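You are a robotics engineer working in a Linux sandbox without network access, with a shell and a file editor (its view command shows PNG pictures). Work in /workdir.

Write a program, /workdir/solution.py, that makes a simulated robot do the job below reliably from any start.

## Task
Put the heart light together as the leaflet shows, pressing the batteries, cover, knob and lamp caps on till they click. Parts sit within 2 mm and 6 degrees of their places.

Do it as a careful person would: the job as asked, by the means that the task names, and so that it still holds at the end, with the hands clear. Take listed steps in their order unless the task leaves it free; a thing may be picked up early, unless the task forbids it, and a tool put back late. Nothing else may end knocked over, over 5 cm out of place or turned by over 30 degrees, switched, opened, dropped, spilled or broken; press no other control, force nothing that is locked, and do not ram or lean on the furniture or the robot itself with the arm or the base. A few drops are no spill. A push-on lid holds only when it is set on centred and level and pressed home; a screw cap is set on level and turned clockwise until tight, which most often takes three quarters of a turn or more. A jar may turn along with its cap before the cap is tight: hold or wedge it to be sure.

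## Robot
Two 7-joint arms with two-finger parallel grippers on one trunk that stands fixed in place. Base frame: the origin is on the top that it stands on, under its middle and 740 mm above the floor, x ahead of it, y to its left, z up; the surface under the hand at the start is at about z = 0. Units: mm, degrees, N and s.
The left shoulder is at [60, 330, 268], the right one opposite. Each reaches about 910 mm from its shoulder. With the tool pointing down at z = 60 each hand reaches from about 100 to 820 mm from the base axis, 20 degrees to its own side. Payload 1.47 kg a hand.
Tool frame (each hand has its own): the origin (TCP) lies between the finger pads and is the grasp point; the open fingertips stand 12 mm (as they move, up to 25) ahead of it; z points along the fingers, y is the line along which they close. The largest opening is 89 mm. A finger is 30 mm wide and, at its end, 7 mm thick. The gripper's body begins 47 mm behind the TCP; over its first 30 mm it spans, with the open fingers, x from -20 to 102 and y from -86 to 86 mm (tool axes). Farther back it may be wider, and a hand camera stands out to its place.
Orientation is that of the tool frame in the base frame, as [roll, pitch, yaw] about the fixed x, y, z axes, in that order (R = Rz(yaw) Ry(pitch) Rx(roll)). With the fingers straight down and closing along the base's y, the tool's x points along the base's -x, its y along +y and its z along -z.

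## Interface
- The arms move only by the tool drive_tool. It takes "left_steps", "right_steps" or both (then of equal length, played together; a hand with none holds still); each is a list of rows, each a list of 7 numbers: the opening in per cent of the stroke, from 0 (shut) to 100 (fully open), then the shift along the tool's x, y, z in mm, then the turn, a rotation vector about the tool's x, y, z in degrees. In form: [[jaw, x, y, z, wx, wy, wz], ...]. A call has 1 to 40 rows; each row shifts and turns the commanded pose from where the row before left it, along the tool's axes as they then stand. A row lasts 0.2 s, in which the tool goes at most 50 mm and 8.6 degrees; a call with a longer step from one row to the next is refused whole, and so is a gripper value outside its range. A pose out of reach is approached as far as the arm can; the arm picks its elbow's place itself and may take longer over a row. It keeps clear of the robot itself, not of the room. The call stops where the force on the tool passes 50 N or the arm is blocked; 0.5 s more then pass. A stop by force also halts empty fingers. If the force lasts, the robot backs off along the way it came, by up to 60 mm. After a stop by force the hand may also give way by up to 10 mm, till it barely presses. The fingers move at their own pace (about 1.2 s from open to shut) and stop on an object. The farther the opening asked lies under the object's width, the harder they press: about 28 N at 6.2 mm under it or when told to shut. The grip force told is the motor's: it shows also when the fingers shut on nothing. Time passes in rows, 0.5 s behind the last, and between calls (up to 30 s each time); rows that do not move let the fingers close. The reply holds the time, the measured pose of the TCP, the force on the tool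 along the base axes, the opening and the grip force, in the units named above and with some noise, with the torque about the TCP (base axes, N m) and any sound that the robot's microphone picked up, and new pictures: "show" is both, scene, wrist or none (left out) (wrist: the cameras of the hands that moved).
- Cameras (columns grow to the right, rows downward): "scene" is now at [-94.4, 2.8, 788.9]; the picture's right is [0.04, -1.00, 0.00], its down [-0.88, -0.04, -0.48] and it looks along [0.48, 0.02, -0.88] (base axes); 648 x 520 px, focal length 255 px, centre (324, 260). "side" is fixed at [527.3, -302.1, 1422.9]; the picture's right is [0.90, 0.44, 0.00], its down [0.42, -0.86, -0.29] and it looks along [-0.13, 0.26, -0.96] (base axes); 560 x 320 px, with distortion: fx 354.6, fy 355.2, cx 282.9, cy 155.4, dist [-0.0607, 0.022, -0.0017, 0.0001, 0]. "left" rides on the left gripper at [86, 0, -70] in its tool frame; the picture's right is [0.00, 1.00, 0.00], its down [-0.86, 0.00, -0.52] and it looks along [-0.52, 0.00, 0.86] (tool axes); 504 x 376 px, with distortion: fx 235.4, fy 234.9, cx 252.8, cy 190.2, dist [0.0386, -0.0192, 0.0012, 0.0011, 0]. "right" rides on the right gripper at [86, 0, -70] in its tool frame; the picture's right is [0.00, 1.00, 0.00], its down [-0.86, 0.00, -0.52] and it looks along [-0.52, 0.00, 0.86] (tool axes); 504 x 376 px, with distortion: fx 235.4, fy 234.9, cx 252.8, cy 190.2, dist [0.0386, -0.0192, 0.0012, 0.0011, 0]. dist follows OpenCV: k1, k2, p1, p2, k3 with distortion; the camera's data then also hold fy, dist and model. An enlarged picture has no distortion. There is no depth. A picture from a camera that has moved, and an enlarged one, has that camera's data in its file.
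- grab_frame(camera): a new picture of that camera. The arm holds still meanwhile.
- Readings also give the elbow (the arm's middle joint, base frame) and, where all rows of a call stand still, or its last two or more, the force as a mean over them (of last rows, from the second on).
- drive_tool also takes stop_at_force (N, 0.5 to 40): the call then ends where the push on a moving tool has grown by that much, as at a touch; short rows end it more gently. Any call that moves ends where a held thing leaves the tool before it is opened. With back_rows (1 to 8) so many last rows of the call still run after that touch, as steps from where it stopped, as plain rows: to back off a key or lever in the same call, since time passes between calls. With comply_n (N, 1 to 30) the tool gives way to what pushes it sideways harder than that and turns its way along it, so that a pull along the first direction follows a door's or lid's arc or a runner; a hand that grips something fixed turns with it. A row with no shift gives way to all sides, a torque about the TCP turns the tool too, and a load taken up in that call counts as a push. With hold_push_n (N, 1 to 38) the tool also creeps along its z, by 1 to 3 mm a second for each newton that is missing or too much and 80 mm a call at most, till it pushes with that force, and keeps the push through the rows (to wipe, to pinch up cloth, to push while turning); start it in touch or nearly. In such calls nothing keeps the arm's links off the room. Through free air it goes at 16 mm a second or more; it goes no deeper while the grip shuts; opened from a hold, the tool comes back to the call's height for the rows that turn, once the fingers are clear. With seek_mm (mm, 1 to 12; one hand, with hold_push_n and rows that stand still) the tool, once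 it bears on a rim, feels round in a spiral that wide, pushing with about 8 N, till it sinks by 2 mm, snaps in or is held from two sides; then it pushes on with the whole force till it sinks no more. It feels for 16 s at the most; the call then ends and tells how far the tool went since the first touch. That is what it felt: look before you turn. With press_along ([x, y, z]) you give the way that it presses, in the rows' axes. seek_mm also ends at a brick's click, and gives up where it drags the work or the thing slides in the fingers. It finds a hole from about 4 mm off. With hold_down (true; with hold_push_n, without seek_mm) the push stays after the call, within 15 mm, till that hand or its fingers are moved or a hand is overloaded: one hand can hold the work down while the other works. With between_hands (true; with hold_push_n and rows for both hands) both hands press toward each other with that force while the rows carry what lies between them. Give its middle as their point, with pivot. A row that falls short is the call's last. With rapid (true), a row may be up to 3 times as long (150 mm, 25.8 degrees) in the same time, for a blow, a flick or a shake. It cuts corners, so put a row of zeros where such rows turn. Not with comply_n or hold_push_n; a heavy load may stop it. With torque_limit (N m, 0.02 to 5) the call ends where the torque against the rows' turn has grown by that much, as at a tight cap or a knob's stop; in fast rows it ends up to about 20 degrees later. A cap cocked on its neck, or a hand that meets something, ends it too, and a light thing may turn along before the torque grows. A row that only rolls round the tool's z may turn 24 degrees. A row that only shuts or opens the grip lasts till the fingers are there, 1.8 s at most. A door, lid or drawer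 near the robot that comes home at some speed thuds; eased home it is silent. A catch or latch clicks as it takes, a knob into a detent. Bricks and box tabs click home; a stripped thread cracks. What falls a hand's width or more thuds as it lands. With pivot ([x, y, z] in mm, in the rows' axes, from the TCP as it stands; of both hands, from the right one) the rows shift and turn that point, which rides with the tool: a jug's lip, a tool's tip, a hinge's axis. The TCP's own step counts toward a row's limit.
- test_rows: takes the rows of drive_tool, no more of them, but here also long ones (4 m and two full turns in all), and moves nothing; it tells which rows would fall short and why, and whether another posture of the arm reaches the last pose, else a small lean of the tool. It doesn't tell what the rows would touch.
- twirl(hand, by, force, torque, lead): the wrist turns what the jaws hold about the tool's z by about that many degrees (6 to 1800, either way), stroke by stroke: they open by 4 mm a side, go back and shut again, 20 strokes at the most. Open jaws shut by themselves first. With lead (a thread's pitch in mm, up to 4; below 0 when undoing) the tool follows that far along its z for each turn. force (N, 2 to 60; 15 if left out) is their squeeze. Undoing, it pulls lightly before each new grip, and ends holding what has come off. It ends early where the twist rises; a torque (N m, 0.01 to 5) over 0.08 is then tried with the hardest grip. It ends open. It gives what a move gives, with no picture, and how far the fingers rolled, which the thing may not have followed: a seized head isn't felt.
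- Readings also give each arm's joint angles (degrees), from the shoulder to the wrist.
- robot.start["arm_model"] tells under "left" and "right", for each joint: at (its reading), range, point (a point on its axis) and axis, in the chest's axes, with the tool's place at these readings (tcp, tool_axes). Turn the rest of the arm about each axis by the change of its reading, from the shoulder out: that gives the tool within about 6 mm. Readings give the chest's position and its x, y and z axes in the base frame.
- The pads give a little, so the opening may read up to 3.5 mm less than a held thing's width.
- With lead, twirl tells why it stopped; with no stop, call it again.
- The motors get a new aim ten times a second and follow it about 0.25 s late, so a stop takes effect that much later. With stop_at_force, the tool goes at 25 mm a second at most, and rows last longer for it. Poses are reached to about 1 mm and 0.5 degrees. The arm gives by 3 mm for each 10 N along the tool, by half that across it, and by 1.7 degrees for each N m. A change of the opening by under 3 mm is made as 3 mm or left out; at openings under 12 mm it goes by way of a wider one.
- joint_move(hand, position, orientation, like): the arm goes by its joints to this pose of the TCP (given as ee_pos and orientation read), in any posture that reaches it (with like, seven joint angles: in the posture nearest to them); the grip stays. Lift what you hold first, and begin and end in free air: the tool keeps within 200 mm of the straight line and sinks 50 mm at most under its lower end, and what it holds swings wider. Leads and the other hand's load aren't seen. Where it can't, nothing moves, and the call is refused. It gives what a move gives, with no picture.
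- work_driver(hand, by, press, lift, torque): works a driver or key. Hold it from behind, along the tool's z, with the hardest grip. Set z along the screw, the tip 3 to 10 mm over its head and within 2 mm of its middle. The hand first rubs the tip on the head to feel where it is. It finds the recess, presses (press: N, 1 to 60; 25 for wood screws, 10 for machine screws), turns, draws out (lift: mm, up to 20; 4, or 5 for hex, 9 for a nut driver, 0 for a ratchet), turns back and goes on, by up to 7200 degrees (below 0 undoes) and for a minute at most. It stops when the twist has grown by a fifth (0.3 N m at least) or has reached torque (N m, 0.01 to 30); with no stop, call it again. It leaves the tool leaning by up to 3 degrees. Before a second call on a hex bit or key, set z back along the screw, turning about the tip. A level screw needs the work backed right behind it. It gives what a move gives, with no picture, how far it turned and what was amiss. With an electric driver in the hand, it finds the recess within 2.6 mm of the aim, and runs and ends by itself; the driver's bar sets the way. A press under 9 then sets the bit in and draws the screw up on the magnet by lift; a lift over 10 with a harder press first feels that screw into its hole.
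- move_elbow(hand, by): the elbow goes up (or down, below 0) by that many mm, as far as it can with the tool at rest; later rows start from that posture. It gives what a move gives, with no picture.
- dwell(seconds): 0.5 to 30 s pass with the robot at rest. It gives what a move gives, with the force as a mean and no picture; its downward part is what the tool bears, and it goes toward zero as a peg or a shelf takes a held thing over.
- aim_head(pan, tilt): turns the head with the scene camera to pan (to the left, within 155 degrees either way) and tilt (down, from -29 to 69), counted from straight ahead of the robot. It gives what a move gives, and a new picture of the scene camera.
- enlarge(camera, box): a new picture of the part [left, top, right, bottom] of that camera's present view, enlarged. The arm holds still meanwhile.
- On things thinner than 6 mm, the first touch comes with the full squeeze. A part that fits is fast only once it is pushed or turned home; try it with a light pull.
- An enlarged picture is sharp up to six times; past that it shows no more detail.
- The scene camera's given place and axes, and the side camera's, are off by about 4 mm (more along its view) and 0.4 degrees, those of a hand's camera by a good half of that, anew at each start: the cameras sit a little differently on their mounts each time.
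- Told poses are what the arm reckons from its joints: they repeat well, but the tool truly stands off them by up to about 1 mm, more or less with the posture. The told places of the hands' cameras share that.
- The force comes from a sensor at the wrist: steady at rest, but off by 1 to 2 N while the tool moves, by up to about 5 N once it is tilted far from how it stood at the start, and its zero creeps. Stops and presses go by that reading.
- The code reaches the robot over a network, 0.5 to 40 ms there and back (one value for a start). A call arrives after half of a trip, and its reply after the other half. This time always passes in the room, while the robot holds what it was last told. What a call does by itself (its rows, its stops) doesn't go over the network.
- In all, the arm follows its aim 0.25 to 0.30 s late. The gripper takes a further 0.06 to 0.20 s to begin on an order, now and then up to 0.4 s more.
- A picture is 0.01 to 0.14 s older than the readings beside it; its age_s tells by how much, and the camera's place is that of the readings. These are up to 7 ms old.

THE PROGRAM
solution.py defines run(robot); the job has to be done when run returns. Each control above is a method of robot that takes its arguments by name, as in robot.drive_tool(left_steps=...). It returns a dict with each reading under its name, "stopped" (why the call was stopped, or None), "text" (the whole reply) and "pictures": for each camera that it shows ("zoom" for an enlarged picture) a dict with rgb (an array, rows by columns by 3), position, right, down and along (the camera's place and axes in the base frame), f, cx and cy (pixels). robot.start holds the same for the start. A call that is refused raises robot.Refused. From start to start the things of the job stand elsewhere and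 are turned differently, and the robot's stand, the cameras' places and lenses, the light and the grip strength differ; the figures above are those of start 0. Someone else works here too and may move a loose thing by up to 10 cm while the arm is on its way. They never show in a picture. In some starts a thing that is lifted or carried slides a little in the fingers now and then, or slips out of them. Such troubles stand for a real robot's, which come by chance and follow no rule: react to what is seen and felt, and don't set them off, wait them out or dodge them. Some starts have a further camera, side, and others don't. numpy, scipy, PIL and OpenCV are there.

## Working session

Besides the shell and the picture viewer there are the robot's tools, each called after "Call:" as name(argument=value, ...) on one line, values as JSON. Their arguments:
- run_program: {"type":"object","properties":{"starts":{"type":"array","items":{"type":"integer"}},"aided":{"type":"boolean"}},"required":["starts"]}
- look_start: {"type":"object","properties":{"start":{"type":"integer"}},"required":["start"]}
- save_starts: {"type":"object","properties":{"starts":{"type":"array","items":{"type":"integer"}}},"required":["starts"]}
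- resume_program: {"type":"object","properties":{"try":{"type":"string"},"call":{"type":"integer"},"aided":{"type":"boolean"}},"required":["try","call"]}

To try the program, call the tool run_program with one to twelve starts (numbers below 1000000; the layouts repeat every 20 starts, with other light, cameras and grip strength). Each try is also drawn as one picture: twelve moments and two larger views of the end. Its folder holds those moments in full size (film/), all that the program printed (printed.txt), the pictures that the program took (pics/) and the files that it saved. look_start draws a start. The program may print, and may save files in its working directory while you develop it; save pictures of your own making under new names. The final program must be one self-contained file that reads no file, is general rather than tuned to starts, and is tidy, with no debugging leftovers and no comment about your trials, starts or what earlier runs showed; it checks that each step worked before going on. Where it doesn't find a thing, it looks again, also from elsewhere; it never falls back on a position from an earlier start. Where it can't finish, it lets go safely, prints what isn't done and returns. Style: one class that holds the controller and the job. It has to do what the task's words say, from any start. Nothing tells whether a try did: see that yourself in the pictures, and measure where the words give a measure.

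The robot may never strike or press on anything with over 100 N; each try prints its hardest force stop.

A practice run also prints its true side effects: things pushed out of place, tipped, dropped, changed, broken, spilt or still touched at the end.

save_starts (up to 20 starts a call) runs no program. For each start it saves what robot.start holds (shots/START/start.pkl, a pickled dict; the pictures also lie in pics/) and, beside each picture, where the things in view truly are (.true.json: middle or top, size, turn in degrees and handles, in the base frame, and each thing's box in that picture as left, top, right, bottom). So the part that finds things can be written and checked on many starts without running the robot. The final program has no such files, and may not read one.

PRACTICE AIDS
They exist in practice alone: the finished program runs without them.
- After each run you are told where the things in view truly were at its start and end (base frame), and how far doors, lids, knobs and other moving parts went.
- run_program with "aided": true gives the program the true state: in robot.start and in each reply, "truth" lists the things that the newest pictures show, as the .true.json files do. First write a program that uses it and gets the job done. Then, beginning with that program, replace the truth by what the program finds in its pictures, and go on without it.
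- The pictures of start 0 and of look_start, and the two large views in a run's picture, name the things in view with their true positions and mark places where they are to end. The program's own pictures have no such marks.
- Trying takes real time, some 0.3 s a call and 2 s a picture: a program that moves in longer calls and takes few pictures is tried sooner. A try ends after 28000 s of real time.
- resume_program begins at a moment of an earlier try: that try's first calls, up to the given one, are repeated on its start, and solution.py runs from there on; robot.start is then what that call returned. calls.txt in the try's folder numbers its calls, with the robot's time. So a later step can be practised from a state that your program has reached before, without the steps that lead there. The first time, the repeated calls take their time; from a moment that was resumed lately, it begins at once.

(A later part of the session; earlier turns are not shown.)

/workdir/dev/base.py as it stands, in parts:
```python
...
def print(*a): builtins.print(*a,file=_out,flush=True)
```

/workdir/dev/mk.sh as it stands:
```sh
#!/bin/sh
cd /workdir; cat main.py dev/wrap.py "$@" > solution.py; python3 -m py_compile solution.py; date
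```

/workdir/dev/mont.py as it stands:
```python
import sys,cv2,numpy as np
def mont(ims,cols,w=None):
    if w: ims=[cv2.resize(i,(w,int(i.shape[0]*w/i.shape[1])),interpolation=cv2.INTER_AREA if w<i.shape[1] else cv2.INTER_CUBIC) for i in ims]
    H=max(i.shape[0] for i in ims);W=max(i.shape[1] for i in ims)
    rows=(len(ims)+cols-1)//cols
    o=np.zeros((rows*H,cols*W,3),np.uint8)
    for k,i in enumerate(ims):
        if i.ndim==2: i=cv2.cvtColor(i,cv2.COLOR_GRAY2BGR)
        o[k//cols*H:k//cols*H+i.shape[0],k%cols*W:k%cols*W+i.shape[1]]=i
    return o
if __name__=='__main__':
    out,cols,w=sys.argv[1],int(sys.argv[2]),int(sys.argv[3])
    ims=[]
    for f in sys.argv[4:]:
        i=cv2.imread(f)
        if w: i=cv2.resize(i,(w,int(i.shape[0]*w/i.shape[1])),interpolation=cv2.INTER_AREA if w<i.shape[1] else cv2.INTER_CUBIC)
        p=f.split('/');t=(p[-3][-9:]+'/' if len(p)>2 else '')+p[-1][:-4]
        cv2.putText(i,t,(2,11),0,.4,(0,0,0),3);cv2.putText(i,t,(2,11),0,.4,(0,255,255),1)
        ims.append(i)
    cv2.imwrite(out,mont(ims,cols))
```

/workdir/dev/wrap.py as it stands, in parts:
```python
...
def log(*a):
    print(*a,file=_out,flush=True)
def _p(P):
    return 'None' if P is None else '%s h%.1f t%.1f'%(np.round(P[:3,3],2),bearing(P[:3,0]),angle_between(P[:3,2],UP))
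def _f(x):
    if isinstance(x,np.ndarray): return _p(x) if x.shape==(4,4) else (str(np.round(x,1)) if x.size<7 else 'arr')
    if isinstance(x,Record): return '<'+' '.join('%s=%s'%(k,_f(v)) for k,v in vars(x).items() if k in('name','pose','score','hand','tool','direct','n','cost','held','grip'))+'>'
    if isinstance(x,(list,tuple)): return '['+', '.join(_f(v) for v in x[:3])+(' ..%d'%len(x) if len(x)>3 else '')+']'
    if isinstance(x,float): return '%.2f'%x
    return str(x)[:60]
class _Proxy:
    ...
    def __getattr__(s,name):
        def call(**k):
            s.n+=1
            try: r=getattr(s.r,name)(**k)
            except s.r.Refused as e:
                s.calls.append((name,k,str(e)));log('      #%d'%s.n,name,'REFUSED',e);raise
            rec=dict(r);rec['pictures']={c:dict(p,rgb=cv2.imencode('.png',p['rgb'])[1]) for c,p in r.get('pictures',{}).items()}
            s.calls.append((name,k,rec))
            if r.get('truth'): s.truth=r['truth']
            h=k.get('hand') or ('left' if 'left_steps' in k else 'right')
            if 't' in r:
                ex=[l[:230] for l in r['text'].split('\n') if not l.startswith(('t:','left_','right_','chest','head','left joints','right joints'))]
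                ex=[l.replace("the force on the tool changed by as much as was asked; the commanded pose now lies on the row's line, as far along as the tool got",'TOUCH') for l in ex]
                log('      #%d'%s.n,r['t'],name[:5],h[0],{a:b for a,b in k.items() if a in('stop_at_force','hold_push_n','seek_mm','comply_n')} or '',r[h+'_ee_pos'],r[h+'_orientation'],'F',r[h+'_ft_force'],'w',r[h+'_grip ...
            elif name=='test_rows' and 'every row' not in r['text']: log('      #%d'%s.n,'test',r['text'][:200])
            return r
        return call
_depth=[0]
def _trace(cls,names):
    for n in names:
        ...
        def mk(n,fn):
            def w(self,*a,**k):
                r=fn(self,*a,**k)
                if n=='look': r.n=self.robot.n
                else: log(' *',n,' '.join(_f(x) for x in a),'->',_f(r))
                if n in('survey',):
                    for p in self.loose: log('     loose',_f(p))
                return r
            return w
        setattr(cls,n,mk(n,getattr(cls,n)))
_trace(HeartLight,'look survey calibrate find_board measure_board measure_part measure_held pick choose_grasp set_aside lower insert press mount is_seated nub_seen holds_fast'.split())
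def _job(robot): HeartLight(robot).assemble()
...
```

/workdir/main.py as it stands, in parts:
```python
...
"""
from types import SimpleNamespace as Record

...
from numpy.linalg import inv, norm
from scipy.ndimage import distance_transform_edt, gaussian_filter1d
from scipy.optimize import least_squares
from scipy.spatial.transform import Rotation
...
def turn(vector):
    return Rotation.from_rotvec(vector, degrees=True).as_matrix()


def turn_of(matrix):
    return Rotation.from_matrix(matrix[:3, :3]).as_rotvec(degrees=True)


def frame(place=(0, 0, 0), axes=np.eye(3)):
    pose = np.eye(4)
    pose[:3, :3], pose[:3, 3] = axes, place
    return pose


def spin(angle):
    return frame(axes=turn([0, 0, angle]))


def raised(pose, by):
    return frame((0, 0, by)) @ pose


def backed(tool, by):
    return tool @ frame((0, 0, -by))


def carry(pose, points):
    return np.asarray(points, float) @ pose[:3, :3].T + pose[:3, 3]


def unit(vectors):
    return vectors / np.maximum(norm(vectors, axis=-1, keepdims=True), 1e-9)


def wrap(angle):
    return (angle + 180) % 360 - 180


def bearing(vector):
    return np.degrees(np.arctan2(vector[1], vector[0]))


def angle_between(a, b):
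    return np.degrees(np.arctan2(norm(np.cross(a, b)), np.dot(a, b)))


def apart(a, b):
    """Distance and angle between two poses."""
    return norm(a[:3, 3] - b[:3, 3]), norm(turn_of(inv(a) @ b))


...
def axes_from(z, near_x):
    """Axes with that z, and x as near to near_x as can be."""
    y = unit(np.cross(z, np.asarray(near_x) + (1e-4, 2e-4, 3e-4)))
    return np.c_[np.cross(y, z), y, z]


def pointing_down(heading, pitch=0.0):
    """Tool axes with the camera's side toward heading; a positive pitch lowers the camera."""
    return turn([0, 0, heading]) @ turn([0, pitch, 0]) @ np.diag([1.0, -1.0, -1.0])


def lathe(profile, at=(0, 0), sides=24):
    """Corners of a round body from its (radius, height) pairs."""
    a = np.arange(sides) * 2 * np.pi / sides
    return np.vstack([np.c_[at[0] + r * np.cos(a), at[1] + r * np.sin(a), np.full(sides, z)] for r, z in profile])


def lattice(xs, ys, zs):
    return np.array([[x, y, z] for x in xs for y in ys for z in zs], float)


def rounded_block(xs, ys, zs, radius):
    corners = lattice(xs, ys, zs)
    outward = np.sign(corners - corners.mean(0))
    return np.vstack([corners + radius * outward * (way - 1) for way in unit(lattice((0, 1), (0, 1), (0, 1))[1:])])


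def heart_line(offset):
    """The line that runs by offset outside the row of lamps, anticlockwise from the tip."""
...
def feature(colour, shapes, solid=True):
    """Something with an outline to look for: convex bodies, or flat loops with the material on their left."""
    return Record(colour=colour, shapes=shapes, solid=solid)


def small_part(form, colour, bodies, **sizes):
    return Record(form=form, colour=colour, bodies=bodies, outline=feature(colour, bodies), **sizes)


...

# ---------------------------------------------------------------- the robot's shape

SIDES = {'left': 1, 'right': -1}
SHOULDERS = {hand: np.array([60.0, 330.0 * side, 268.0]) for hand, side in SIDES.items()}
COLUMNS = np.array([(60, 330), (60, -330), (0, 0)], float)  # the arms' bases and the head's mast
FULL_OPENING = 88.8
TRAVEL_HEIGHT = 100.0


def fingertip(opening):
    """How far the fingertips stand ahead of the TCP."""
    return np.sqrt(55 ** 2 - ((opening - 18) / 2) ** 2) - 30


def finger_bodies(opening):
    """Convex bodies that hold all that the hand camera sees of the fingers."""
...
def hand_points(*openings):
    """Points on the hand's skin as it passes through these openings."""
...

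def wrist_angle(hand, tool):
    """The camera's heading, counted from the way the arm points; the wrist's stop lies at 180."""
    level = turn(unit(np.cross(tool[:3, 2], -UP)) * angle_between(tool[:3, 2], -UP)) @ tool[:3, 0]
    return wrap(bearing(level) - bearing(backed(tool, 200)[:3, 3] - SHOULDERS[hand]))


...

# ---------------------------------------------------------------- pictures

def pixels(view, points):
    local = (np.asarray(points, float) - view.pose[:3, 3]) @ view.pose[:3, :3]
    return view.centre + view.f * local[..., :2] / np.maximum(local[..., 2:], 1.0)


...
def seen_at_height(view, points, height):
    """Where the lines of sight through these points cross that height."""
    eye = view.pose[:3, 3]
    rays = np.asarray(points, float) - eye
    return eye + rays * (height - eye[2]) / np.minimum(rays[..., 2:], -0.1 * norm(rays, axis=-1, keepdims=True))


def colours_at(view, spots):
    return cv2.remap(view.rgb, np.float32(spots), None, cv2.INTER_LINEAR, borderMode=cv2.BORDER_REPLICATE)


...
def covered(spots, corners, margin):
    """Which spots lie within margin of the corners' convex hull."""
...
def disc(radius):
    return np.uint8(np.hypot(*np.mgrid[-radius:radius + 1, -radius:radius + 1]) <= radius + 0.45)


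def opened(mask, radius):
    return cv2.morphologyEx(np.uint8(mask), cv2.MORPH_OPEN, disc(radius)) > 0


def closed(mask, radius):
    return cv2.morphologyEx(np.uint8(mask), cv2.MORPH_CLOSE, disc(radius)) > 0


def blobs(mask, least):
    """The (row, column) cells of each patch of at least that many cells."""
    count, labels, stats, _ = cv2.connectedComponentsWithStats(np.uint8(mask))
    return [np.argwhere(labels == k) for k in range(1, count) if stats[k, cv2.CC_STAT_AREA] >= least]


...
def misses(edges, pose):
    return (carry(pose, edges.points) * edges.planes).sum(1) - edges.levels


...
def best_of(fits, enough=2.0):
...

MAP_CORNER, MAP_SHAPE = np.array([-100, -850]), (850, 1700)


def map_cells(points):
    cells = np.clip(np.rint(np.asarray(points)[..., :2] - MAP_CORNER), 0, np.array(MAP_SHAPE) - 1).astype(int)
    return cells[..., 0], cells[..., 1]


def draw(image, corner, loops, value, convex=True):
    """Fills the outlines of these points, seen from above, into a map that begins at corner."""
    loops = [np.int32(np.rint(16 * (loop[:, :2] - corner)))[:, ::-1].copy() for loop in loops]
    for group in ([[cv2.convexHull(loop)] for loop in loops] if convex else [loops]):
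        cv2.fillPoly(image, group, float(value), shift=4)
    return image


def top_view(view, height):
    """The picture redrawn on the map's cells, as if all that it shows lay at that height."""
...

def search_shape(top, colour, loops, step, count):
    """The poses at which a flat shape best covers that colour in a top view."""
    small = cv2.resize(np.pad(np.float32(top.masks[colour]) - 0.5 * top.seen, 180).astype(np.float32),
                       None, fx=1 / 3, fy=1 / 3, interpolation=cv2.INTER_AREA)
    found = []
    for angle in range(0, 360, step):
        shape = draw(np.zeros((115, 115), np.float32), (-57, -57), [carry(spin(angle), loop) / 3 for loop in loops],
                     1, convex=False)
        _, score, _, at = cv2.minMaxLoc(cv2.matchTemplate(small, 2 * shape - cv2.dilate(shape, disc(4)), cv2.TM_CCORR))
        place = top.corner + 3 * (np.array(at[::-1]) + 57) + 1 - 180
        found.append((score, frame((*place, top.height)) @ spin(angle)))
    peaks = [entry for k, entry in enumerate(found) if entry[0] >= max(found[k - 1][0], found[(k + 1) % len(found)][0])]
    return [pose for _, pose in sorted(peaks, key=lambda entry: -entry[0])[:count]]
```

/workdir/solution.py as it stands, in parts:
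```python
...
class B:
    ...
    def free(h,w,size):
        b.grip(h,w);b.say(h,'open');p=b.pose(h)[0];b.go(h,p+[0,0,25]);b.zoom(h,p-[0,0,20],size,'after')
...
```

Call:
run_program(starts=[0], aided=true)

```text
start 0: the program ran to its end; ended at 244 s after 146 calls; force stops 0; side effects: none; picture: runs/008_start0/film.png
truly, at the start (base frame, mm): lamp board middle [400.0, 32.0, 21.0], turned -90.0 degrees; red card heart middle [419.0, 285.0, 17.0], turned -90.0 degrees; silver card heart middle [418.0, -225.0, 17.0], turned -90.0 degrees; orange battery middle [436.0, 413.0, 11.0], turned -24.0 degrees; orange battery middle [452.0, 465.0, 11.0], turned -173.0 degrees; pink battery cover middle [345.0, -377.0, 21.0], turned -90.0 degrees; black knob middle [480.0, -365.0, 14.0], turned 37.0 degrees; red lamp cap middle [156.0, 281.0, 10.0], turned 149.0 degrees; red lamp cap middle [271.0, -399.0, 16.0], turned 4.0 degrees; white lamp cap middle [305.0, -141.0, 16.0], turned -95.0 degrees; white lamp cap middle [233.0, -328.0, 16.0], turned 159.0 degrees; white lamp cap middle [176.0, 337.0, 10.0], turned 173.0 degrees; yellow lamp cap middle [283.0, -208.0, 16.0], turned 138.0 degrees; yellow lamp cap middle [284.0, 344.0, 16.0], turned 1.0 degrees; yellow lamp cap middle [299.0, -304.0, 16.0], turned -113.0 degrees; silver heart board middle [380.0, -265.0, 7.0], turned -90.0 degrees
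truly, at the end (base frame, mm): lamp board middle [399.0, 32.0, 21.0], turned -89.0 degrees; red card heart middle [399.0, 31.0, 25.0], turned -90.0 degrees; silver card heart middle [399.0, 31.0, 30.0], turned -90.0 degrees; orange battery middle [418.0, 32.0, 31.0], turned -90.0 degrees; orange battery middle [392.0, 32.0, 31.0], turned 91.0 degrees; pink battery cover middle [405.0, 32.0, 37.0], turned -89.0 degrees; black knob middle [322.0, -57.0, 33.0], turned 77.0 degrees; red lamp cap middle [156.0, 281.0, 10.0], turned 149.0 degrees; red lamp cap middle [321.0, 31.0, 43.0], turned 4.0 degrees; white lamp cap middle [362.0, -5.0, 43.0], turned -97.0 degrees; white lamp cap middle [233.0, -328.0, 16.0], turned 159.0 degrees; white lamp cap middle [176.0, 337.0, 10.0], turned 173.0 degrees; yellow lamp cap middle [303.0, 447.0, 16.0], turned -117.0 degrees; yellow lamp cap middle [283.0, -208.0, 16.0], turned 138.0 degrees; yellow lamp cap middle [284.0, 344.0, 16.0], turned 1.0 degrees; yellow lamp cap middle [299.0, -304.0, 16.0], turned -113.0 degrees
```

```bash
cd /workdir && sed -e "s/the force on the tool changed by as much as was asked; the commanded pose now lies on the row's line, as far along as the tool got/TOUCH/g" runs/008_start0/out.txt | cut -c1-300 | grep -v "^up\|^down"; rm -f v/*.png; python3 dev/mont.py v/a.png 6 300 runs/008_start0/pics/*_zoom.png
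```

```text
jm [330, -450, 200] 6.1 [330.4, -450.3, 199.8] [-179.8, 0.1, -60.0] F [-0.2, 0.0, 0.1] [-0.01, -0.03, 0.0] w 88.8 0.0 
    [-23.93 -33.69   0.   151.97   0.    61.72  36.06] [-24.6, -33.6, 0.5, 152.0, 0.5, 61.6, 35.5]
jm [436, 413, 150] 10.8 [435.4, 412.9, 149.6] [-179.9, 0.1, -24.1] F [0.1, 0.0, 0.2] [0.01, 0.01, 0.0] w 88.8 0.1 
    [-12.46  -9.9   -0.   141.39   0.    48.51 -36.45] [-10.4, -10.0, -2.0, 141.5, -0.6, 48.5, -36.0]
grip 16.1 [436.0, 413.0, 33.8] [180.0, 0.0, -23.6] F [0.1, -0.4, 0.3] [0.04, 0.03, 0.01] w 10.4 27.5 
hover 22.1 [418.9, 32.6, 66.6] [-179.9, -0.1, -90.1] F [0.0, 0.2, -0.2] [-0.03, 0.0, 0.0] w 10.4 27.6 
touch 24.9 [419.1, 32.5, 58.6] [-179.9, -0.2, -90.1] F [0.5, -0.2, -0.5] [0.0, 0.0, -0.01] w 10.4 27.8 ["stopped in row 11 (left hand): TOUCH"]
push12 28.1 [419.2, 32.4, 56.6] [-179.9, -0.1, -90.1] F [-0.1, 0.3, 0.8] [0.02, -0.01, -0.01] w 10.4 28.0 ["stopped in row 13 (left hand): TOUCH"]
stopped in row 13 (left hand): TOUCH ['stopped', 'text', 't', 'chest position', 'chest axes', 'head pan, tilt', 'stopped in row 13 (left hand)', 'truth', 'pictures']
open 29.2 [419.2, 32.3, 56.5] [-179.9, 0.4, -90.1] F [-0.2, -0.1, 0.2] [0.02, -0.04, 0.0] w 16.5 0.2 
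top 35.9 [419.5, 32.2, 63.4] [179.9, 0.0, -90.1] F [-0.2, 0.2, 0.7] [-0.01, 0.02, 0.0] w 0.0 20.4 ["stopped in row 20 (left hand): TOUCH"]
push20 40.8 [419.1, 32.5, 60.7] [179.9, 0.0, -90.1] F [-0.7, 0.9, 2.5] [0.03, 0.04, 0.0] w 0.0 20.4 ['heard: snap', "stopped in row 22 (left hand): TOUCH"]
stopped in row 22 (left hand): TOUCH ['stopped', 'text', 't', 'chest position', 'chest axes', 'head pan, tilt', 'heard', 'stopped in row 22 (left hand)', 'truth', 'pictures']
push30 45.9 [419.4, 32.3, 60.7] [-180.0, 0.0, -90.1] F [-0.5, 0.4, 2.7] [0.08, 0.03, 0.01] w 0.0 20.7 ["stopped in row 23 (left hand): TOUCH"]
stopped in row 23 (left hand): TOUCH ['stopped', 'text', 't', 'chest position', 'chest axes', 'head pan, tilt', 'stopped in row 23 (left hand)', 'truth', 'pictures']
top 51.3 [418.5, 32.8, 60.5] [179.9, 0.0, -90.1] F [0.0, 0.0, 0.6] [0.03, 0.02, 0.01] w 0.0 19.9 ["stopped in row 21 (left hand): TOUCH"]
grip 59.7 [451.7, 464.7, 33.0] [-179.8, -0.1, 7.1] F [0.2, 0.2, 0.2] [-0.02, 0.04, 0.0] w 10.4 27.8 
hover 66.2 [393.0, 31.4, 66.9] [-179.8, 0.1, -90.1] F [0.2, -0.1, 0.2] [0.01, 0.02, 0.01] w 10.4 28.2 
touch 69.1 [392.9, 32.7, 57.8] [-179.9, 0.1, -89.6] F [0.5, -0.5, -0.6] [0.01, 0.0, 0.0] w 10.4 27.7 ["stopped in row 12 (left hand): TOUCH"]
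push30 74.4 [393.1, 32.5, 57.0] [-179.9, 0.1, -89.6] F [-1.0, 0.6, 1.9] [-0.03, 0.02, 0.01] w 10.4 28.0 ["stopped in row 24 (left hand): TOUCH"]
stopped in row 24 (left hand): TOUCH ['stopped', 'text', 't', 'chest position', 'chest axes', 'head pan, tilt', 'stopped in row 24 (left hand)', 'truth', 'pictures']
open 75.5 [393.1, 32.5, 56.9] [-179.9, 0.1, -89.6] F [0.0, -0.1, 0.1] [0.01, 0.01, 0.01] w 16.5 0.1 
top 82.2 [393.0, 32.3, 64.3] [179.9, 0.0, -89.7] F [0.1, 0.0, 0.6] [0.03, 0.0, 0.01] w 0.0 22.7 ["stopped in row 20 (left hand): TOUCH"]
hold 85.1 [394.9, 32.0, 59.8] [-179.9, 0.0, -89.7] F [-6.9, 7.6, 29.7] [0.22, 0.23, -0.02] w 0.0 20.3 ['heard: snap']
 86.6 [395.0, 32.0, 59.8] [-179.9, 0.0, -89.7] F [-6.9, 7.6, 29.6] [0.21, 0.22, -0.02] w 0.0 20.1 
 87.7 [390.1, 32.9, 95.6] [179.9, 0.0, -89.7] F [0.0, -0.1, 0.0] [0.0, 0.0, 0.01] w 0.0 20.1 
grip 93.7 [408.2, 223.9, 37.2] [179.9, -0.1, -41.9] F [0.2, -0.1, 0.6] [0.01, -0.03, 0.0] w 33.9 18.6 
hover 98.9 [390.1, -29.7, 69.6] [-179.9, -0.4, -42.3] F [0.0, 0.0, 0.0] [-0.01, 0.0, 0.0] w 33.9 18.4 
touch 101.4 [390.1, -28.8, 62.8] [-179.6, 0.0, -42.2] F [-0.1, 0.2, -0.1] [0.01, 0.03, 0.03] w 33.9 18.1 ["stopped in row 10 (left hand): TOUCH"]
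push8 107.9 [389.8, -29.2, 46.5] [-179.9, 0.0, -41.7] F [-2.5, 1.3, 3.0] [0.05, 0.02, 0.29] w 33.9 18.5 
None ['stopped', 'text', 't', 'chest position', 'chest axes', 'head pan, tilt', 'truth', 'pictures']
open 109.3 [390.5, -29.1, 45.6] [-179.9, 0.0, -42.2] F [0.3, 0.3, 1.8] [0.0, 0.0, 0.01] w 44.0 0.0 
grip 120.9 [407.7, -285.9, 36.9] [180.0, -0.1, -41.6] F [-0.2, 0.0, 0.1] [0.02, -0.02, 0.0] w 24.1 18.1 
hover 126.2 [390.6, -28.6, 70.5] [-179.6, -0.1, -41.8] F [-0.1, 0.0, 0.2] [0.0, -0.02, 0.0] w 24.1 18.5 
touch 129.2 [389.5, -28.3, 59.8] [179.8, -0.4, -42.0] F [-1.6, 0.3, -0.3] [-0.03, -0.02, 0.17] w 24.1 18.0 ["stopped in row 13 (right hand): TOUCH"]
push8 133.1 [390.4, -28.7, 52.6] [179.8, -0.1, -41.9] F [-1.3, -0.4, -0.2] [-0.01, 0.02, 0.04] w 24.1 18.4 ["stopped in row 17 (right hand): TOUCH"]
stopped in row 17 (right hand): TOUCH ['stopped', 'text', 't', 'chest position', 'chest axes', 'head pan, tilt', 'stopped in row 17 (right hand)', 'truth', 'pictures']
open 134.5 [391.1, -28.6, 52.6] [179.8, -0.1, -41.9] F [-0.1, -0.1, 0.0] [0.03, -0.03, -0.01] w 35.3 0.0 
grip 143.2 [345.0, -376.7, 52.2] [-180.0, 0.1, -90.2] F [-0.1, 0.0, 0.0] [0.0, -0.03, 0.0] w 15.7 27.7 
hover 149.0 [406.2, 31.1, 84.8] [-180.0, 0.3, -90.2] F [-0.4, -0.1, -0.1] [0.03, -0.06, -0.01] w 15.7 27.5 
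touch 153.1 [406.1, 31.9, 69.7] [-180.0, 0.3, -90.2] F [-0.4, 0.1, 0.4] [0.02, -0.07, 0.0] w 15.7 28.2 ["stopped in row 18 (right hand): TOUCH"]
push15 156.4 [406.3, 31.9, 69.7] [180.0, 0.3, -89.7] F [-0.4, 0.6, 0.9] [0.0, -0.08, 0.01] w 15.7 27.8 ["stopped in row 14 (right hand): TOUCH"]
stopped in row 14 (right hand): TOUCH ['stopped', 'text', 't', 'chest position', 'chest axes', 'head pan, tilt', 'stopped in row 14 (right hand)', 'truth', 'pictures']
push30 161.9 [405.7, 31.9, 68.2] [180.0, 0.2, -89.7] F [-0.3, 0.3, 0.5] [-0.02, -0.04, 0.0] w 15.7 27.7 ['heard: snap', "stopped in row 25 (right hand): TOUCH"]
stopped in row 25 (right hand): TOUCH ['stopped', 'text', 't', 'chest position', 'chest axes', 'head pan, tilt', 'heard', 'stopped in row 25 (right hand)', 'truth', 'pictures']
open 163.2 [405.7, 31.8, 68.2] [180.0, 0.2, -89.7] F [-0.2, 0.0, 0.0] [0.01, -0.05, 0.0] w 31.1 0.1 
grip 172.3 [479.2, -364.7, 35.0] [180.0, -0.1, -90.0] F [-0.3, -0.1, 0.1] [0.03, -0.04, 0.0] w 21.6 28.0 
hover 178.1 [322.4, -56.8, 66.3] [179.6, 0.1, -42.3] F [-0.4, -0.2, -0.1] [0.03, -0.07, 0.0] w 21.6 27.8 
touch 181.3 [322.7, -56.5, 55.0] [-179.7, 0.1, -42.2] F [-0.5, -0.3, 0.5] [0.02, -0.07, 0.0] w 21.6 28.0 ["stopped in row 14 (right hand): TOUCH"]
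push15 183.8 [322.7, -56.4, 55.0] [-179.8, 0.1, -41.7] F [-1.0, -0.7, 1.4] [0.0, -0.04, 0.0] w 21.6 28.0 ["stopped in row 10 (right hand): TOUCH"]
stopped in row 10 (right hand): TOUCH ['stopped', 'text', 't', 'chest position', 'chest axes', 'head pan, tilt', 'stopped in row 10 (right hand)', 'truth', 'pictures']
push30 189.8 [321.9, -56.6, 47.1] [-179.9, 0.0, -41.6] F [-0.6, -0.2, 0.6] [-0.08, -0.04, 0.04] w 21.6 27.9 ['heard: snap', "stopped in row 28 (right hand): TOUCH"]
stopped in row 28 (right hand): TOUCH ['stopped', 'text', 't', 'chest position', 'chest axes', 'head pan, tilt', 'heard', 'stopped in row 28 (right hand)', 'truth', 'pictures']
open 191.2 [321.9, -56.6, 47.1] [-179.9, 0.0, -41.6] F [-0.3, -0.1, 0.2] [0.02, -0.05, 0.0] w 35.3 0.0 
grip 200.0 [271.7, -398.9, 35.5] [-180.0, -0.1, -42.1] F [-0.3, -0.1, 0.2] [0.02, -0.06, 0.0] w 20.7 28.1 
hover 206.4 [321.9, 31.5, 75.0] [-179.9, 0.1, -41.7] F [-0.1, -0.4, -0.4] [0.06, 0.0, 0.01] w 20.7 27.4 
touch 210.0 [321.9, 31.6, 63.6] [180.0, 0.1, -41.9] F [0.1, -0.8, 0.0] [0.02, -0.02, 0.0] w 20.7 28.0 ["stopped in row 15 (right hand): TOUCH"]
push15 212.5 [322.2, 31.6, 63.5] [180.0, 0.1, -41.9] F [-0.7, -1.4, 1.8] [0.01, -0.02, 0.0] w 20.7 27.8 ["stopped in row 10 (right hand): TOUCH"]
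stopped in row 10 (right hand): TOUCH ['stopped', 'text', 't', 'chest position', 'chest axes', 'head pan, tilt', 'stopped in row 10 (right hand)', 'truth', 'pictures']
push30 218.4 [321.9, 31.4, 57.8] [179.8, -0.1, -42.0] F [-1.1, -1.3, 1.2] [0.06, -0.02, 0.0] w 20.7 27.9 ['heard: snap', "stopped in row 27 (right hand): TOUCH"]
stopped in row 27 (right hand): TOUCH ['stopped', 'text', 't', 'chest position', 'chest axes', 'head pan, tilt', 'heard', 'stopped in row 27 (right hand)', 'truth', 'pictures']
open 219.7 [322.5, 32.4, 57.6] [179.8, -0.1, -42.0] F [0.0, -0.3, -0.1] [0.05, -0.02, 0.0] w 36.1 0.1 
grip 227.2 [304.8, -141.2, 34.7] [179.9, 0.0, -42.0] F [-0.2, -0.1, 0.2] [0.02, -0.04, 0.01] w 20.7 27.6 
hover 231.7 [362.8, -6.6, 74.9] [-179.8, 0.0, -42.4] F [-0.3, 0.0, -0.1] [0.01, -0.05, 0.01] w 20.7 28.0 
touch 234.5 [361.8, -4.9, 66.2] [-179.9, 0.0, -42.4] F [-0.8, 0.8, -0.1] [0.06, -0.04, 0.0] w 20.7 28.6 ["stopped in row 11 (right hand): TOUCH"]
hold 237.4 [361.7, -4.7, 59.3] [-179.8, 0.0, -41.8] F [-8.9, -6.2, 23.5] [-0.02, 0.1, 0.02] w 20.7 27.5 ['heard: snap']
open 239.6 [360.8, -6.0, 58.8] [180.0, 0.0, -41.9] F [-2.0, -1.8, 0.6] [0.04, 0.02, 0.0] w 35.6 0.0 
```

View /workdir/v/a.png

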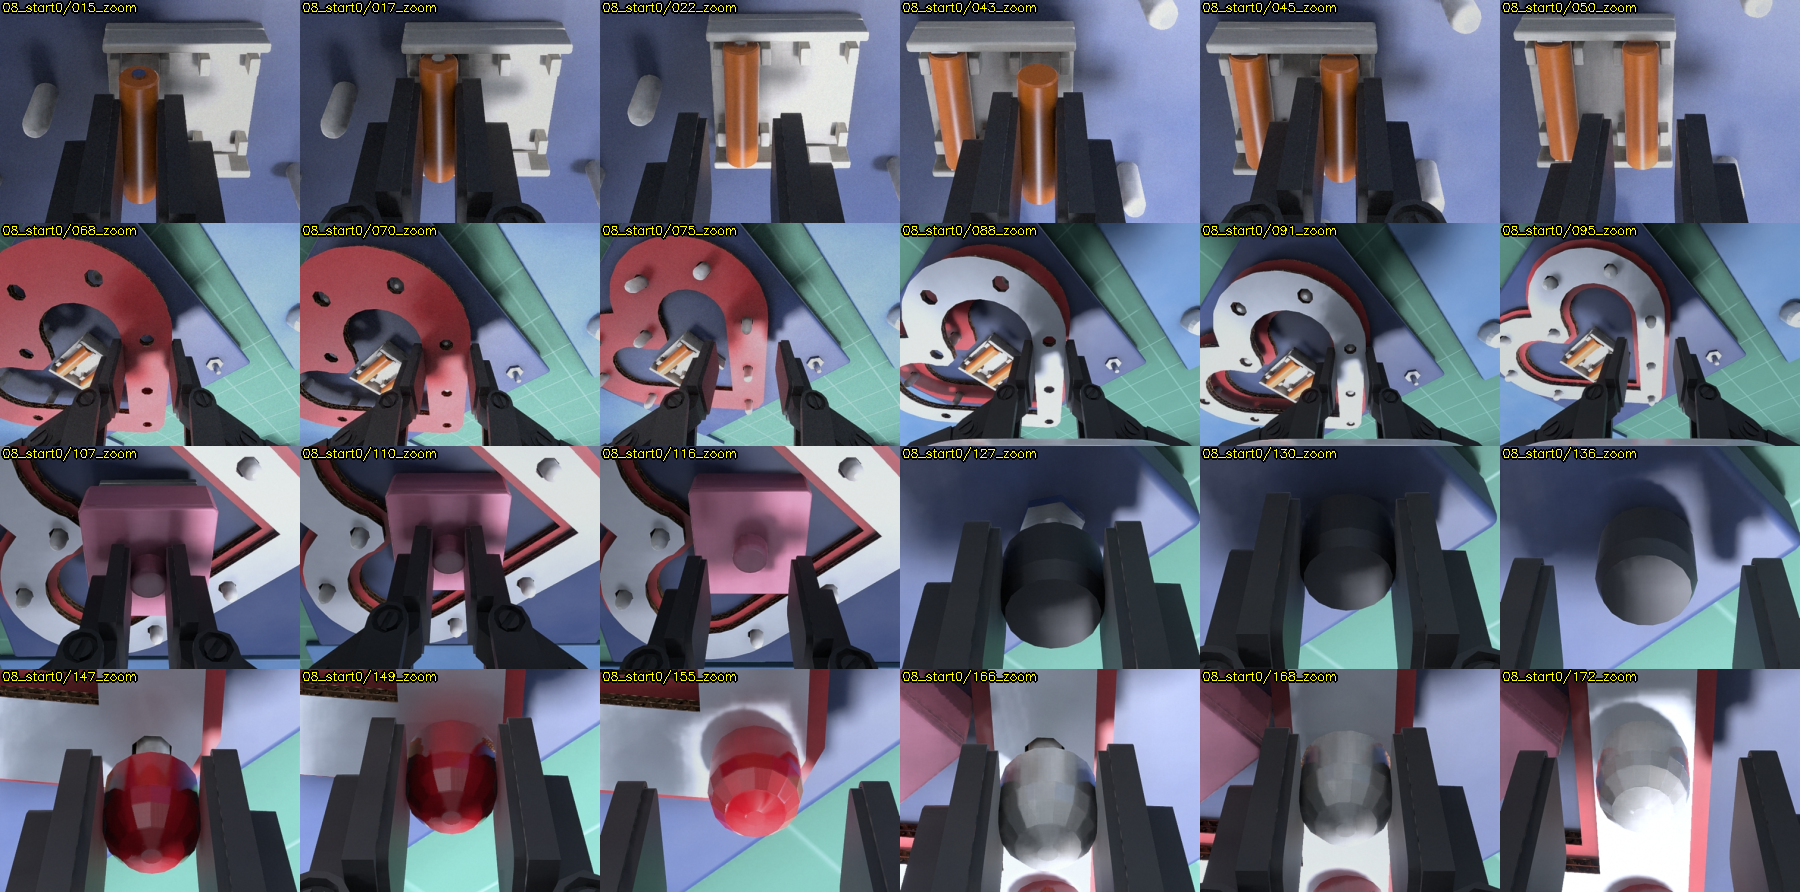

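```bash
cd /workdir
python3 - <<'EOF'
import pickle,json,glob,numpy as np
for s in range(20):
    d=pickle.load(open(f'shots/{s}/start.pkl','rb'))
    T={}
    for f in glob.glob(f'shots/{s}/pics/*.true.json'):
        for t in json.load(open(f))['things']: T[t['name'],tuple(t['centre'])]=t
    b=[t for t in T.values() if t['name']=='lamp board'][0]
    m=[(t['centre'][:2],t['yaw']) for t in T.values() if 'heart board' in t['name']]
    print(s,np.int32(d['left_ee_pos']),np.int32(d['left_joint angles']),np.int32(d['right_ee_pos']),np.int32(d['right_joint angles']),d['head pan, tilt'],np.int32(b['centre'][:2]),b['yaw'],m[:1])
EOF
tail -n 12 runs/007_start0/out.txt | cut -c1-420
```

```text
0 [480 436 326] [-22  -9   7 110   1  78 164] [381 -87 299] [  46  -14   -8  120   -2   74 -141] [2.4, 61.3] [400  32] -90.0 [([380.0, -265.0], -90.0)]
1 [387  56 292] [  35  -10    4  117    0   72 -140] [ 522 -306  251] [ -83   31  100  113  -32   75 -152] [-2.3, 60.9] [354 -84] -90.0 []
2 [479 113 250] [  23    0    3  113    0   66 -152] [ 456 -299  269] [  70  -29  -55  124  -24   75 -154] [-11.4, 67.9] [253 -76] -86.0 []
3 [377 267 346] [  81  -50  -43  122  -32   97 -133] [383 -80 330] [  43  -13   -5  114   -1   79 -141] [3.9, 63.4] [359  28] -9.0 []
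4 [382  81 319] [  42  -14   -4  116   -1   77 -141] [ 389 -249  317] [  74  -41  -42  126  -26   87 -138] [-12.1, 61.9] [ 382 -123] -92.0 []
5 [384  75 330] [  39  -12   -1  113    0   79 -141] [ 447 -360  295] [-58 -26  44 123  18  77 158] [-9.5, 59.7] [ 408 -118] -96.0 []
6 [396 238 329] [  35  -26  -16  124   -7   81 -157] [ 362 -146  322] [  61  -27  -23  124  -10   80 -138] [-3.6, 65.8] [345 -27] -174.0 []
7 [458  61 259] [  26    1    7  110    0   68 -145] [ 473 -349  256] [  75  -33  -64  122  -31   75 -156] [-9.5, 60.5] [ 397 -114] -91.0 []
8 [421 191 302] [  38  -18  -15  122   -5   75 -154] [ 409 -214  286] [  78  -34  -47  127  -25   79 -138] [-4.0, 62.0] [382 -61] -90.0 []
9 [444 128 258] [  44   -8  -15  120   -2   67 -150] [ 347 -179  343] [  61  -33  -24  125  -13   86 -138] [-8.6, 61.6] [410 -62] -87.0 []
10 [446 123 272] [  40   -7  -11  117   -1   69 -150] [ 474 -317  271] [  72  -27  -59  121  -24   74 -157] [-10.7, 62.3] [394 -73] -93.0 []
11 [437 152 274] [  39  -11  -13  121   -2   70 -152] [ 350 -176  346] [  62  -32  -24  124  -13   86 -138] [-7.4, 62.3] [384 -74] -85.0 []
12 [462 223 292] [  73  -20  -51  118  -16   75 -151] [ 424 -185  273] [  81  -27  -50  125  -21   74 -139] [-0.6, 62.2] [416 -18] -96.0 []
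13 [548 349 247] [ 103  -45  -82  107  -45   83 -149] [ 365 -140  331] [  61  -25  -23  122   -9   81 -138] [-1.2, 63.7] [330 -18] -87.0 []
14 [518  19 269] [  11   16   26   91   -7   74 -140] [ 365 -284  342] [  71  -49  -38  126  -28   95 -139] [-15.6, 68.8] [ 302 -122] -5.0 []
15 [383  81 315] [  36  -13    0  117    0   76 -142] [ 386 -255  310] [  73  -43  -42  128  -27   86 -138] [-12.6, 61.1] [397 -70] -91.0 []
16 [383 258 322] [  81  -48  -44  126  -32   92 -133] [514 -96 258] [   6    7   22  103   -3   69 -150] [1.1, 61.1] [396  35] -95.0 []
17 [445 217 246] [  81  -26  -56  127  -23   70 -143] [ 441 -139  280] [  83  -16  -50  118  -13   72 -142] [-6.4, 61.2] [375  -9] -94.0 []
18 [343 187 349] [  52  -33  -18  125   -9   86 -142] [ 436 -153  248] [  83  -19  -52  124  -16   67 -141] [2.9, 64.4] [381  27] -90.0 []
19 [426 180 272] [  38  -16  -14  125   -4   70 -153] [ 423 -188  273] [  81  -28  -50  125  -22   74 -138] [-6.5, 65.8] [346 -30] -91.0 []
right joints allow a turn about the tool's z of: [10.0, -360.0]
chest position: [-0.1, -0.1, 267.9]
chest axes: [[1.0, 0.0, 0.0], [0.0, 1.0, 0.0], [0.0, 0.0, 1.0]]
head pan, tilt: [2.4, 61.3]
right [62, 232, 28] -90 0 right hand would fall short: row 1 (row 1: the arm would meet the robot's body; short by 303.0 mm and 109.0 degrees; no clear posture reaches the last pose from here)
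right [62, 232, 28] 180 0 right hand would fall short: row 1 (row 1: the arm would meet the other arm; short by 102.0 mm and 28.0 degrees; no clear posture reaches the last pose from here)
right [62, 232, 28] 90 0 right hand would fall short: row 1 (row 1: the arm would meet the other arm; short by 103.0 mm and 7.0 degrees; no clear posture reaches the last pose from here; it does with the tool turned by [21.0, 21.0, 0.0] degrees about the base axes)
right [62, 232, 28] 130 0 right hand would fall short: row 1 (row 1: the arm would meet the other arm; short by 101.0 mm and 16.0 degrees; no clear posture reaches the last pose from here)
right [156, 281, 28] 130 0 right hand would fall short: row 1 (row 1: the arm would meet the other arm; short by 46.0 mm and 8.0 degrees; no clear posture reaches the last pose from here; it does with the tool turned by [1.0, 15.0, 0.0] degrees about the base axes)
right [156, 281, 28] 150 20 right hand would fall short: row 1 (row 1: the arm would meet the other arm; short by 114.0 mm and 27.0 degrees; no clear posture reaches the last pose from here)
right [79, 81, 28] 180 0 every row is in reach
right [41, 205, 28] 180 0 right hand would fall short: row 1 (row 1: the arm would meet the other arm; short by 90.0 mm and 25.0 degrees; no clear posture reaches the last pose from here; it does with the tool turned by [30.0, 0.0, 0.0] degrees about the base axes)
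```

```bash
cd /workdir && python3 - <<'EOF'
s=open('main.py').read()
def rep(a,b):
    global s
    assert s.count(a)==1,(s.count(a),a)
    s=s.replace(a,b)
def between(a,b,new):
    global s
    i=s.index(a);j=s.index(b,i) if b else len(s)
    s=s[:i]+new+s[j:]
rep('from types import','import heapq\nfrom itertools import product\nfrom types import')
rep('gaussian_filter1d\nfrom','gaussian_filter1d, maximum_filter1d\nfrom')
rep('''def apart(a, b):
    """Distance and angle between two poses."""
    return norm(a[:3, 3] - b[:3, 3]), norm(turn_of(inv(a) @ b))
''','''def tilt(pose):
    return angle_between(pose[:3, 2], UP)


def distance(a, b):
    return norm(a[:3, 3] - b[:3, 3])


def twist(a, b):
    return norm(turn_of(inv(a) @ b))
''')
between('def small_part(','# ---------------------------------------------------------------- the robot','''def small_part(form, colour, bodies, grips, **sizes):
    heights = np.vstack(bodies)[:, 2]
    return Record(form=form, colour=colour, bodies=bodies, outline=feature(colour, bodies), grips=grips,
                  foot=-heights.min(), top=heights.max(), **sizes)


def grips_all_round(height, width):
    return [((0, 0, height), heading, width) for heading in range(0, 360, 15)]


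def card_heart(colour, width):
    holes = [lathe([(4.9, 0)], lamp, 8)[::-1] for lamp in LAMPS]
    outline = feature(colour, [heart_line(width / 2), heart_line(-width / 2)[::-1]] + holes, solid=False)
    discs = [lathe([(width / 2, -5), (width / 2, 0)], point, 12) for point in heart_line(0)[::2]]
    grips = [((side * x, y, 0), 90 - side * 42 + half_turn, width)
             for x, y in ((60.9, -10), (42, -31), (20, -55.5)) for side in (1, -1) for half_turn in (0, 180)]
    return Record(form='heart', colour=colour, bodies=[np.vstack(pair) for pair in zip(discs, discs[1:] + discs)],
                  outline=outline, grips=grips, foot=5, top=0, depths=(6, 3.5), entry=20, caught=11, release=3)


def lamp_cap(colour):
    body = lathe([(10.4, -10), (10.4, 1), (9.3, 5.3), (6.4, 8.6), (2.5, 10)])
    return small_part('round', colour, [body], grips_all_round(-2, 21), depths=(4, 1.5), entry=10, caught=5, release=0)


UP = np.array([0.0, 0.0, 1.0])
MAT_TOP, BOARD_TOP, CLOTH_TOP = 6.0, 22.0, 70.0
HALF_OF_LAMPS = [(35.8, -37.94, 'white'), (71.6, 1.8, 'yellow'), (78.54, 51.55, 'white'), (39.77, 75.41, 'yellow')]
LAMPS = {(0, -77.7): 'red', (0, 49.57): 'red', **{(s * x, y): c for s in (1, -1) for x, y, c in HALF_OF_LAMPS}}
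BULBS = [lathe([(4, 22), (4, 37), (2.9, 40), (1.4, 42)], lamp, 12) for lamp in LAMPS]
SLAB = rounded_block((-115, 115), (-105, 105), (0, BOARD_TOP), 4.5)
HOLDER = [rounded_block((-26, 26), (-17.3, 28.7), (22, 25), 0.6),
          rounded_block((-26, -23), (-17.3, 28.7), (24, 35), 0.7),
          rounded_block((23, 26), (-17.3, 28.7), (24, 35), 0.7)]
SHAFT = [lathe([(8.05, 24)], sides=6)[:, [1, 0, 2]] + (88, -77.8, 0), lathe([(3, 24), (3, 32), (1.8, 34)], (88, -77.8))]
COVER = [np.vstack([lattice((-29.3, 29.3), (-24.5, 24.5), (-10, 9)), lattice((-27.5, 27.5), (-26.3, 26.3), (-10, 9))]),
         lathe([(8, 9), (8, 18.5), (6.5, 20)])]
KNOB = lathe([(10.85, -8), (10.85, 4), (9.35, 8)])
BATTERY = lathe([(4.75, -21.55), (5.2, -21.05), (5.2, 21.05), (4.75, 21.55)])[:, [2, 0, 1]]  # its nub is at +x
LEAFLET = np.vstack([lattice((-6, 150), (-220, 220), (0,)), lattice((135, 150), (-220, 220), (280,))])

# grips: the place, the hand's heading and the width there; depths: how far the fingertips reach past that place,
# at best and at least. The other three are heights above the part's seat: where it first meets the board's
# fittings (entry), where it can no longer fall off (caught), and the lowest that the fingers can bring it (release).
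KINDS = {
    'battery': small_part('battery', 'orange', [BATTERY], [((0, 0, 0), heading, 10.5) for heading in (0, 180)],
                          depths=(3, 1.8), entry=10, caught=7.5, release=5),
    'red heart': card_heart('red', 34),
    'silver heart': card_heart('white', 24),
    'cover': small_part('cover', 'pink', COVER, grips_all_round(15, 16), depths=(4,), entry=14, caught=6, release=0),
    'knob': small_part('round', 'black', [KNOB], grips_all_round(0, 22), depths=(4, 1.5), entry=10, caught=5, release=0),
    **{colour + ' cap': lamp_cap(colour) for colour in ('red', 'white', 'yellow')},
}

# The leaflet's steps in their order: each part with its seat on the board.
STEPS = [('battery', (-0.4, 18.7, 30.6)), ('battery', (-0.4, -7.3, 30.6)),
         ('red heart', (0, 0, 27)), ('silver heart', (0, 0, 32)), ('cover', (0, 5.7, 32)), ('knob', (88, -77.8, 32.7))]
STEPS += [(colour + ' cap', (*lamp, 42.7))
          for colour in ('red', 'white', 'yellow') for lamp in LAMPS if LAMPS[lamp] == colour]


def bodies_of(name, pose):
    return [carry(pose, body) for body in KINDS[name].bodies]


def settled(name, pose, up=UP):
    """The same part, turned about its axis of symmetry till its y is level."""
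    form = KINDS[name].form
    if form == 'round':
        return frame(pose[:3, 3], axes_from(pose[:3, 2], up))
    if form == 'battery':
        return frame(pose[:3, 3], axes_from(unit(up - pose[:3, 0] * (up @ pose[:3, 0])), pose[:3, 0]))
    return pose


def ways_to_lie(name):
    """Axes from which to start when it isn't known how a part stands."""
    form = KINDS[name].form
    if form == 'round':
        leanings = [(0, 0), (0, 180), *product(range(0, 360, 90), (22,)), *product(range(0, 360, 30), (90,))]
        return [turn([0, 0, heading]) @ turn([0, lean, 0]) for heading, lean in leanings]
    return [turn([0, 0, heading]) for heading in range(0, 180, 15)] if form == 'cover' else []


''')
rep('TRAVEL_HEIGHT = 100.0\n','')
between('def wrist_angle(','# ---------------------------------------------------------------- pictures','''def posture(hand, tool):
    """A quick estimate of how the arm stands for this pose of the tool.

    The wrist's angle is the camera's heading counted from the way the arm points; its stop lies at 180.
    """
    along = tool[:3, 2]
    lean = unit(np.cross(along, UP)) * angle_between(along, -UP)
    flange = tool[:3, 3] - 247 * along - SHOULDERS[hand]
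    stretch = norm(flange - 76 * unit(flange - along * (flange @ along)))
    wrist = wrap(bearing(turn(-lean) @ tool[:3, 0]) - bearing(flange))
    strain = 0.3 * norm(lean) + 0.03 * abs(wrist) + 0.3 * max(abs(wrist) - 125, 0) + 6 * ((stretch - 400) / 200) ** 4
    return Record(lean=lean, heading=bearing(flange) + wrist, strain=strain,
                  possible=160 < stretch < 635 and abs(wrist) < 160)


def lookout(hand, outward, radius, height):
    """The hand upright with a straight wrist, and the arm swung outward by that angle."""
    swing = spin(SIDES[hand] * outward)
    return frame((*SHOULDERS[hand][:2], height)) @ swing @ frame((radius, 0, 0), pointing_down(0))


def clearance(heights, pose, points):
    placed = carry(pose, points)
    return (placed[:, 2] - heights[map_cells(placed)]).min()


def grasps_of(part):
    """Poses of the hand that would hold a part, each with a cost; lean is the part's angle to the fingers."""
    kind, up = KINDS[part.name], part.pose[2, :3]
    for place, heading, width in kind.grips:
        ahead, across, _ = turn([0, 0, heading]).T
        slope = abs(90 - angle_between(across, up))
        plumb = np.degrees(np.arctan2(ahead @ up, up[2]))
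        leans = [0] if abs(plumb) < 45 else []
        if kind.form in ('round', 'battery'):
            leans += [wrap(plumb + pitch) for pitch in (0, 10, 18, 26, 34, -15, -25, -35, -45, -55)]
        for lean in leans if slope < 32 else ():
            centred = part.pose @ frame(place, pointing_down(heading, lean))
            for shift, depth, room in product((0, 4, -4, 8, -8), kind.depths, (16, 7)):
                cost = 0.4 * slope + abs(shift) + 4 * (kind.depths[0] - depth) - 0.5 * room + 0.1 * abs(place[1])
                yield Record(tool=centred @ frame((shift, 0, depth - fingertip(width))), centred=centred,
                             width=width, opening=width + room, lean=abs(lean), cost=cost)


''')
between('def search_shape(',None,'''def search_shape(top, colour, inside, outside, angles, count):
    """The poses at which that colour best fills the bodies inside and leaves the bodies outside free."""
    small = cv2.resize(np.pad(np.float32(top.masks[colour] - 0.5 * top.seen), 300),
                       None, fx=1 / 3, fy=1 / 3, interpolation=cv2.INTER_AREA)
    half = int(norm(np.vstack(outside)[:, :2], axis=1).max() / 3) + 1
    found = []
    for angle in angles:
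        pattern = np.zeros((2 * half + 1, 2 * half + 1), np.float32)
        for bodies, value in ((outside, -1), (inside, 1)):
            draw(pattern, (-half, -half), [carry(spin(angle), body) / 3 for body in bodies], value)
        _, score, _, at = cv2.minMaxLoc(cv2.matchTemplate(small, pattern, cv2.TM_CCORR))
        place = top.corner + 3 * (np.array(at[::-1]) + half) + 1 - 300
        found.append((score, frame((*place, top.height)) @ spin(angle)))
    peaks = [entry for k, entry in enumerate(found) if entry[0] >= max(found[k - 1][0], found[(k + 1) % len(found)][0])]
    return [pose for _, pose in sorted(peaks, key=lambda entry: -entry[0])[:count]]


def hidden_by(top, bodies, margin):
    """The cells of a top view that show these bodies."""
    shadows = [seen_at_height(top.view, body, top.height) for body in bodies]
    return cv2.dilate(draw(np.zeros(top.seen.shape, np.uint8), top.corner, shadows, 1), disc(margin)) > 0


def spot_leaflet(view):
    """The middle of the leaflet's foot: a pale strip with the table before and beside it."""
    strip = [lattice((0, 12), (-205, 205), (0,))]
    table = [lattice((-14, 0), (-270, 270), (0,))] + [lattice((0, 40), (s * 235, s * 280), (0,)) for s in (1, -1)]
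    return search_shape(top_view(view, 0), 'grey', strip, table, range(-30, 31, 2), 1)[0]


def spot_heart(view, name, heights):
    kind = KINDS[name]
    rim = [body.mean(0) + 1.7 * (body - body.mean(0)) for body in kind.bodies]
    colour = 'grey' if kind.colour == 'white' else kind.colour
    guesses = (guess for height in heights
               for guess in search_shape(top_view(view, height), colour, kind.bodies, rim, range(0, 360, 10), 3))
    return best_of((fit([view], [kind.outline], guess, (9, 9, 4, 3, 3, 9), (9, 6, 4, 2, 1)) for guess in guesses), 0.6)


def spot_small_parts(top):
    """Patches of a small part's colour and size that lie on the table, a mat or the board."""
    ground = top.masks['table'] | top.masks['mat'] | top.masks['navy']
    for colour, name, core, widths, lengths in PATCHES:
        for cells in blobs(opened(closed(top.masks[colour], 2), core), 100):
            middle, sides, angle = cv2.minAreaRect(np.float32(cells))
            place = np.r_[top.corner + middle, top.height]
            slant = 1 / unit(top.view.pose[:3, 3] - place)[2]
            if not (widths[0] < min(sides) < widths[1] * slant and lengths[0] < max(sides) < lengths[1] * slant):
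                continue
            rim = cv2.ellipse2Poly(np.int32(middle), np.int32(np.array(sides) * 0.6 + 7), int(angle), 0, 360, 6)
            rim = tuple(np.clip(rim, 0, np.array(ground.shape) - 1).T)
            if ground[rim].mean() < 0.3:
                continue
            pale = top.rgb[tuple(cells.T)][:, 0].mean() > 1.05 * np.median(top.rgb[rim][ground[rim], 1])
            yield Record(name=name or ('white cap' if pale else 'knob'),
                         pose=frame(place) @ spin(angle + 90 * (sides[1] > sides[0])))


def nub_ahead(views, pose):
    """Above zero if a battery's metal nub is seen at its +x end or missed at the other; else below zero."""
    votes = 0.0
    for view, end in product(views, (1, -1)):
        facing = unit(view.pose[:3, 3] - carry(pose, (22 * end, 0, 0))) @ pose[:3, 0] * end
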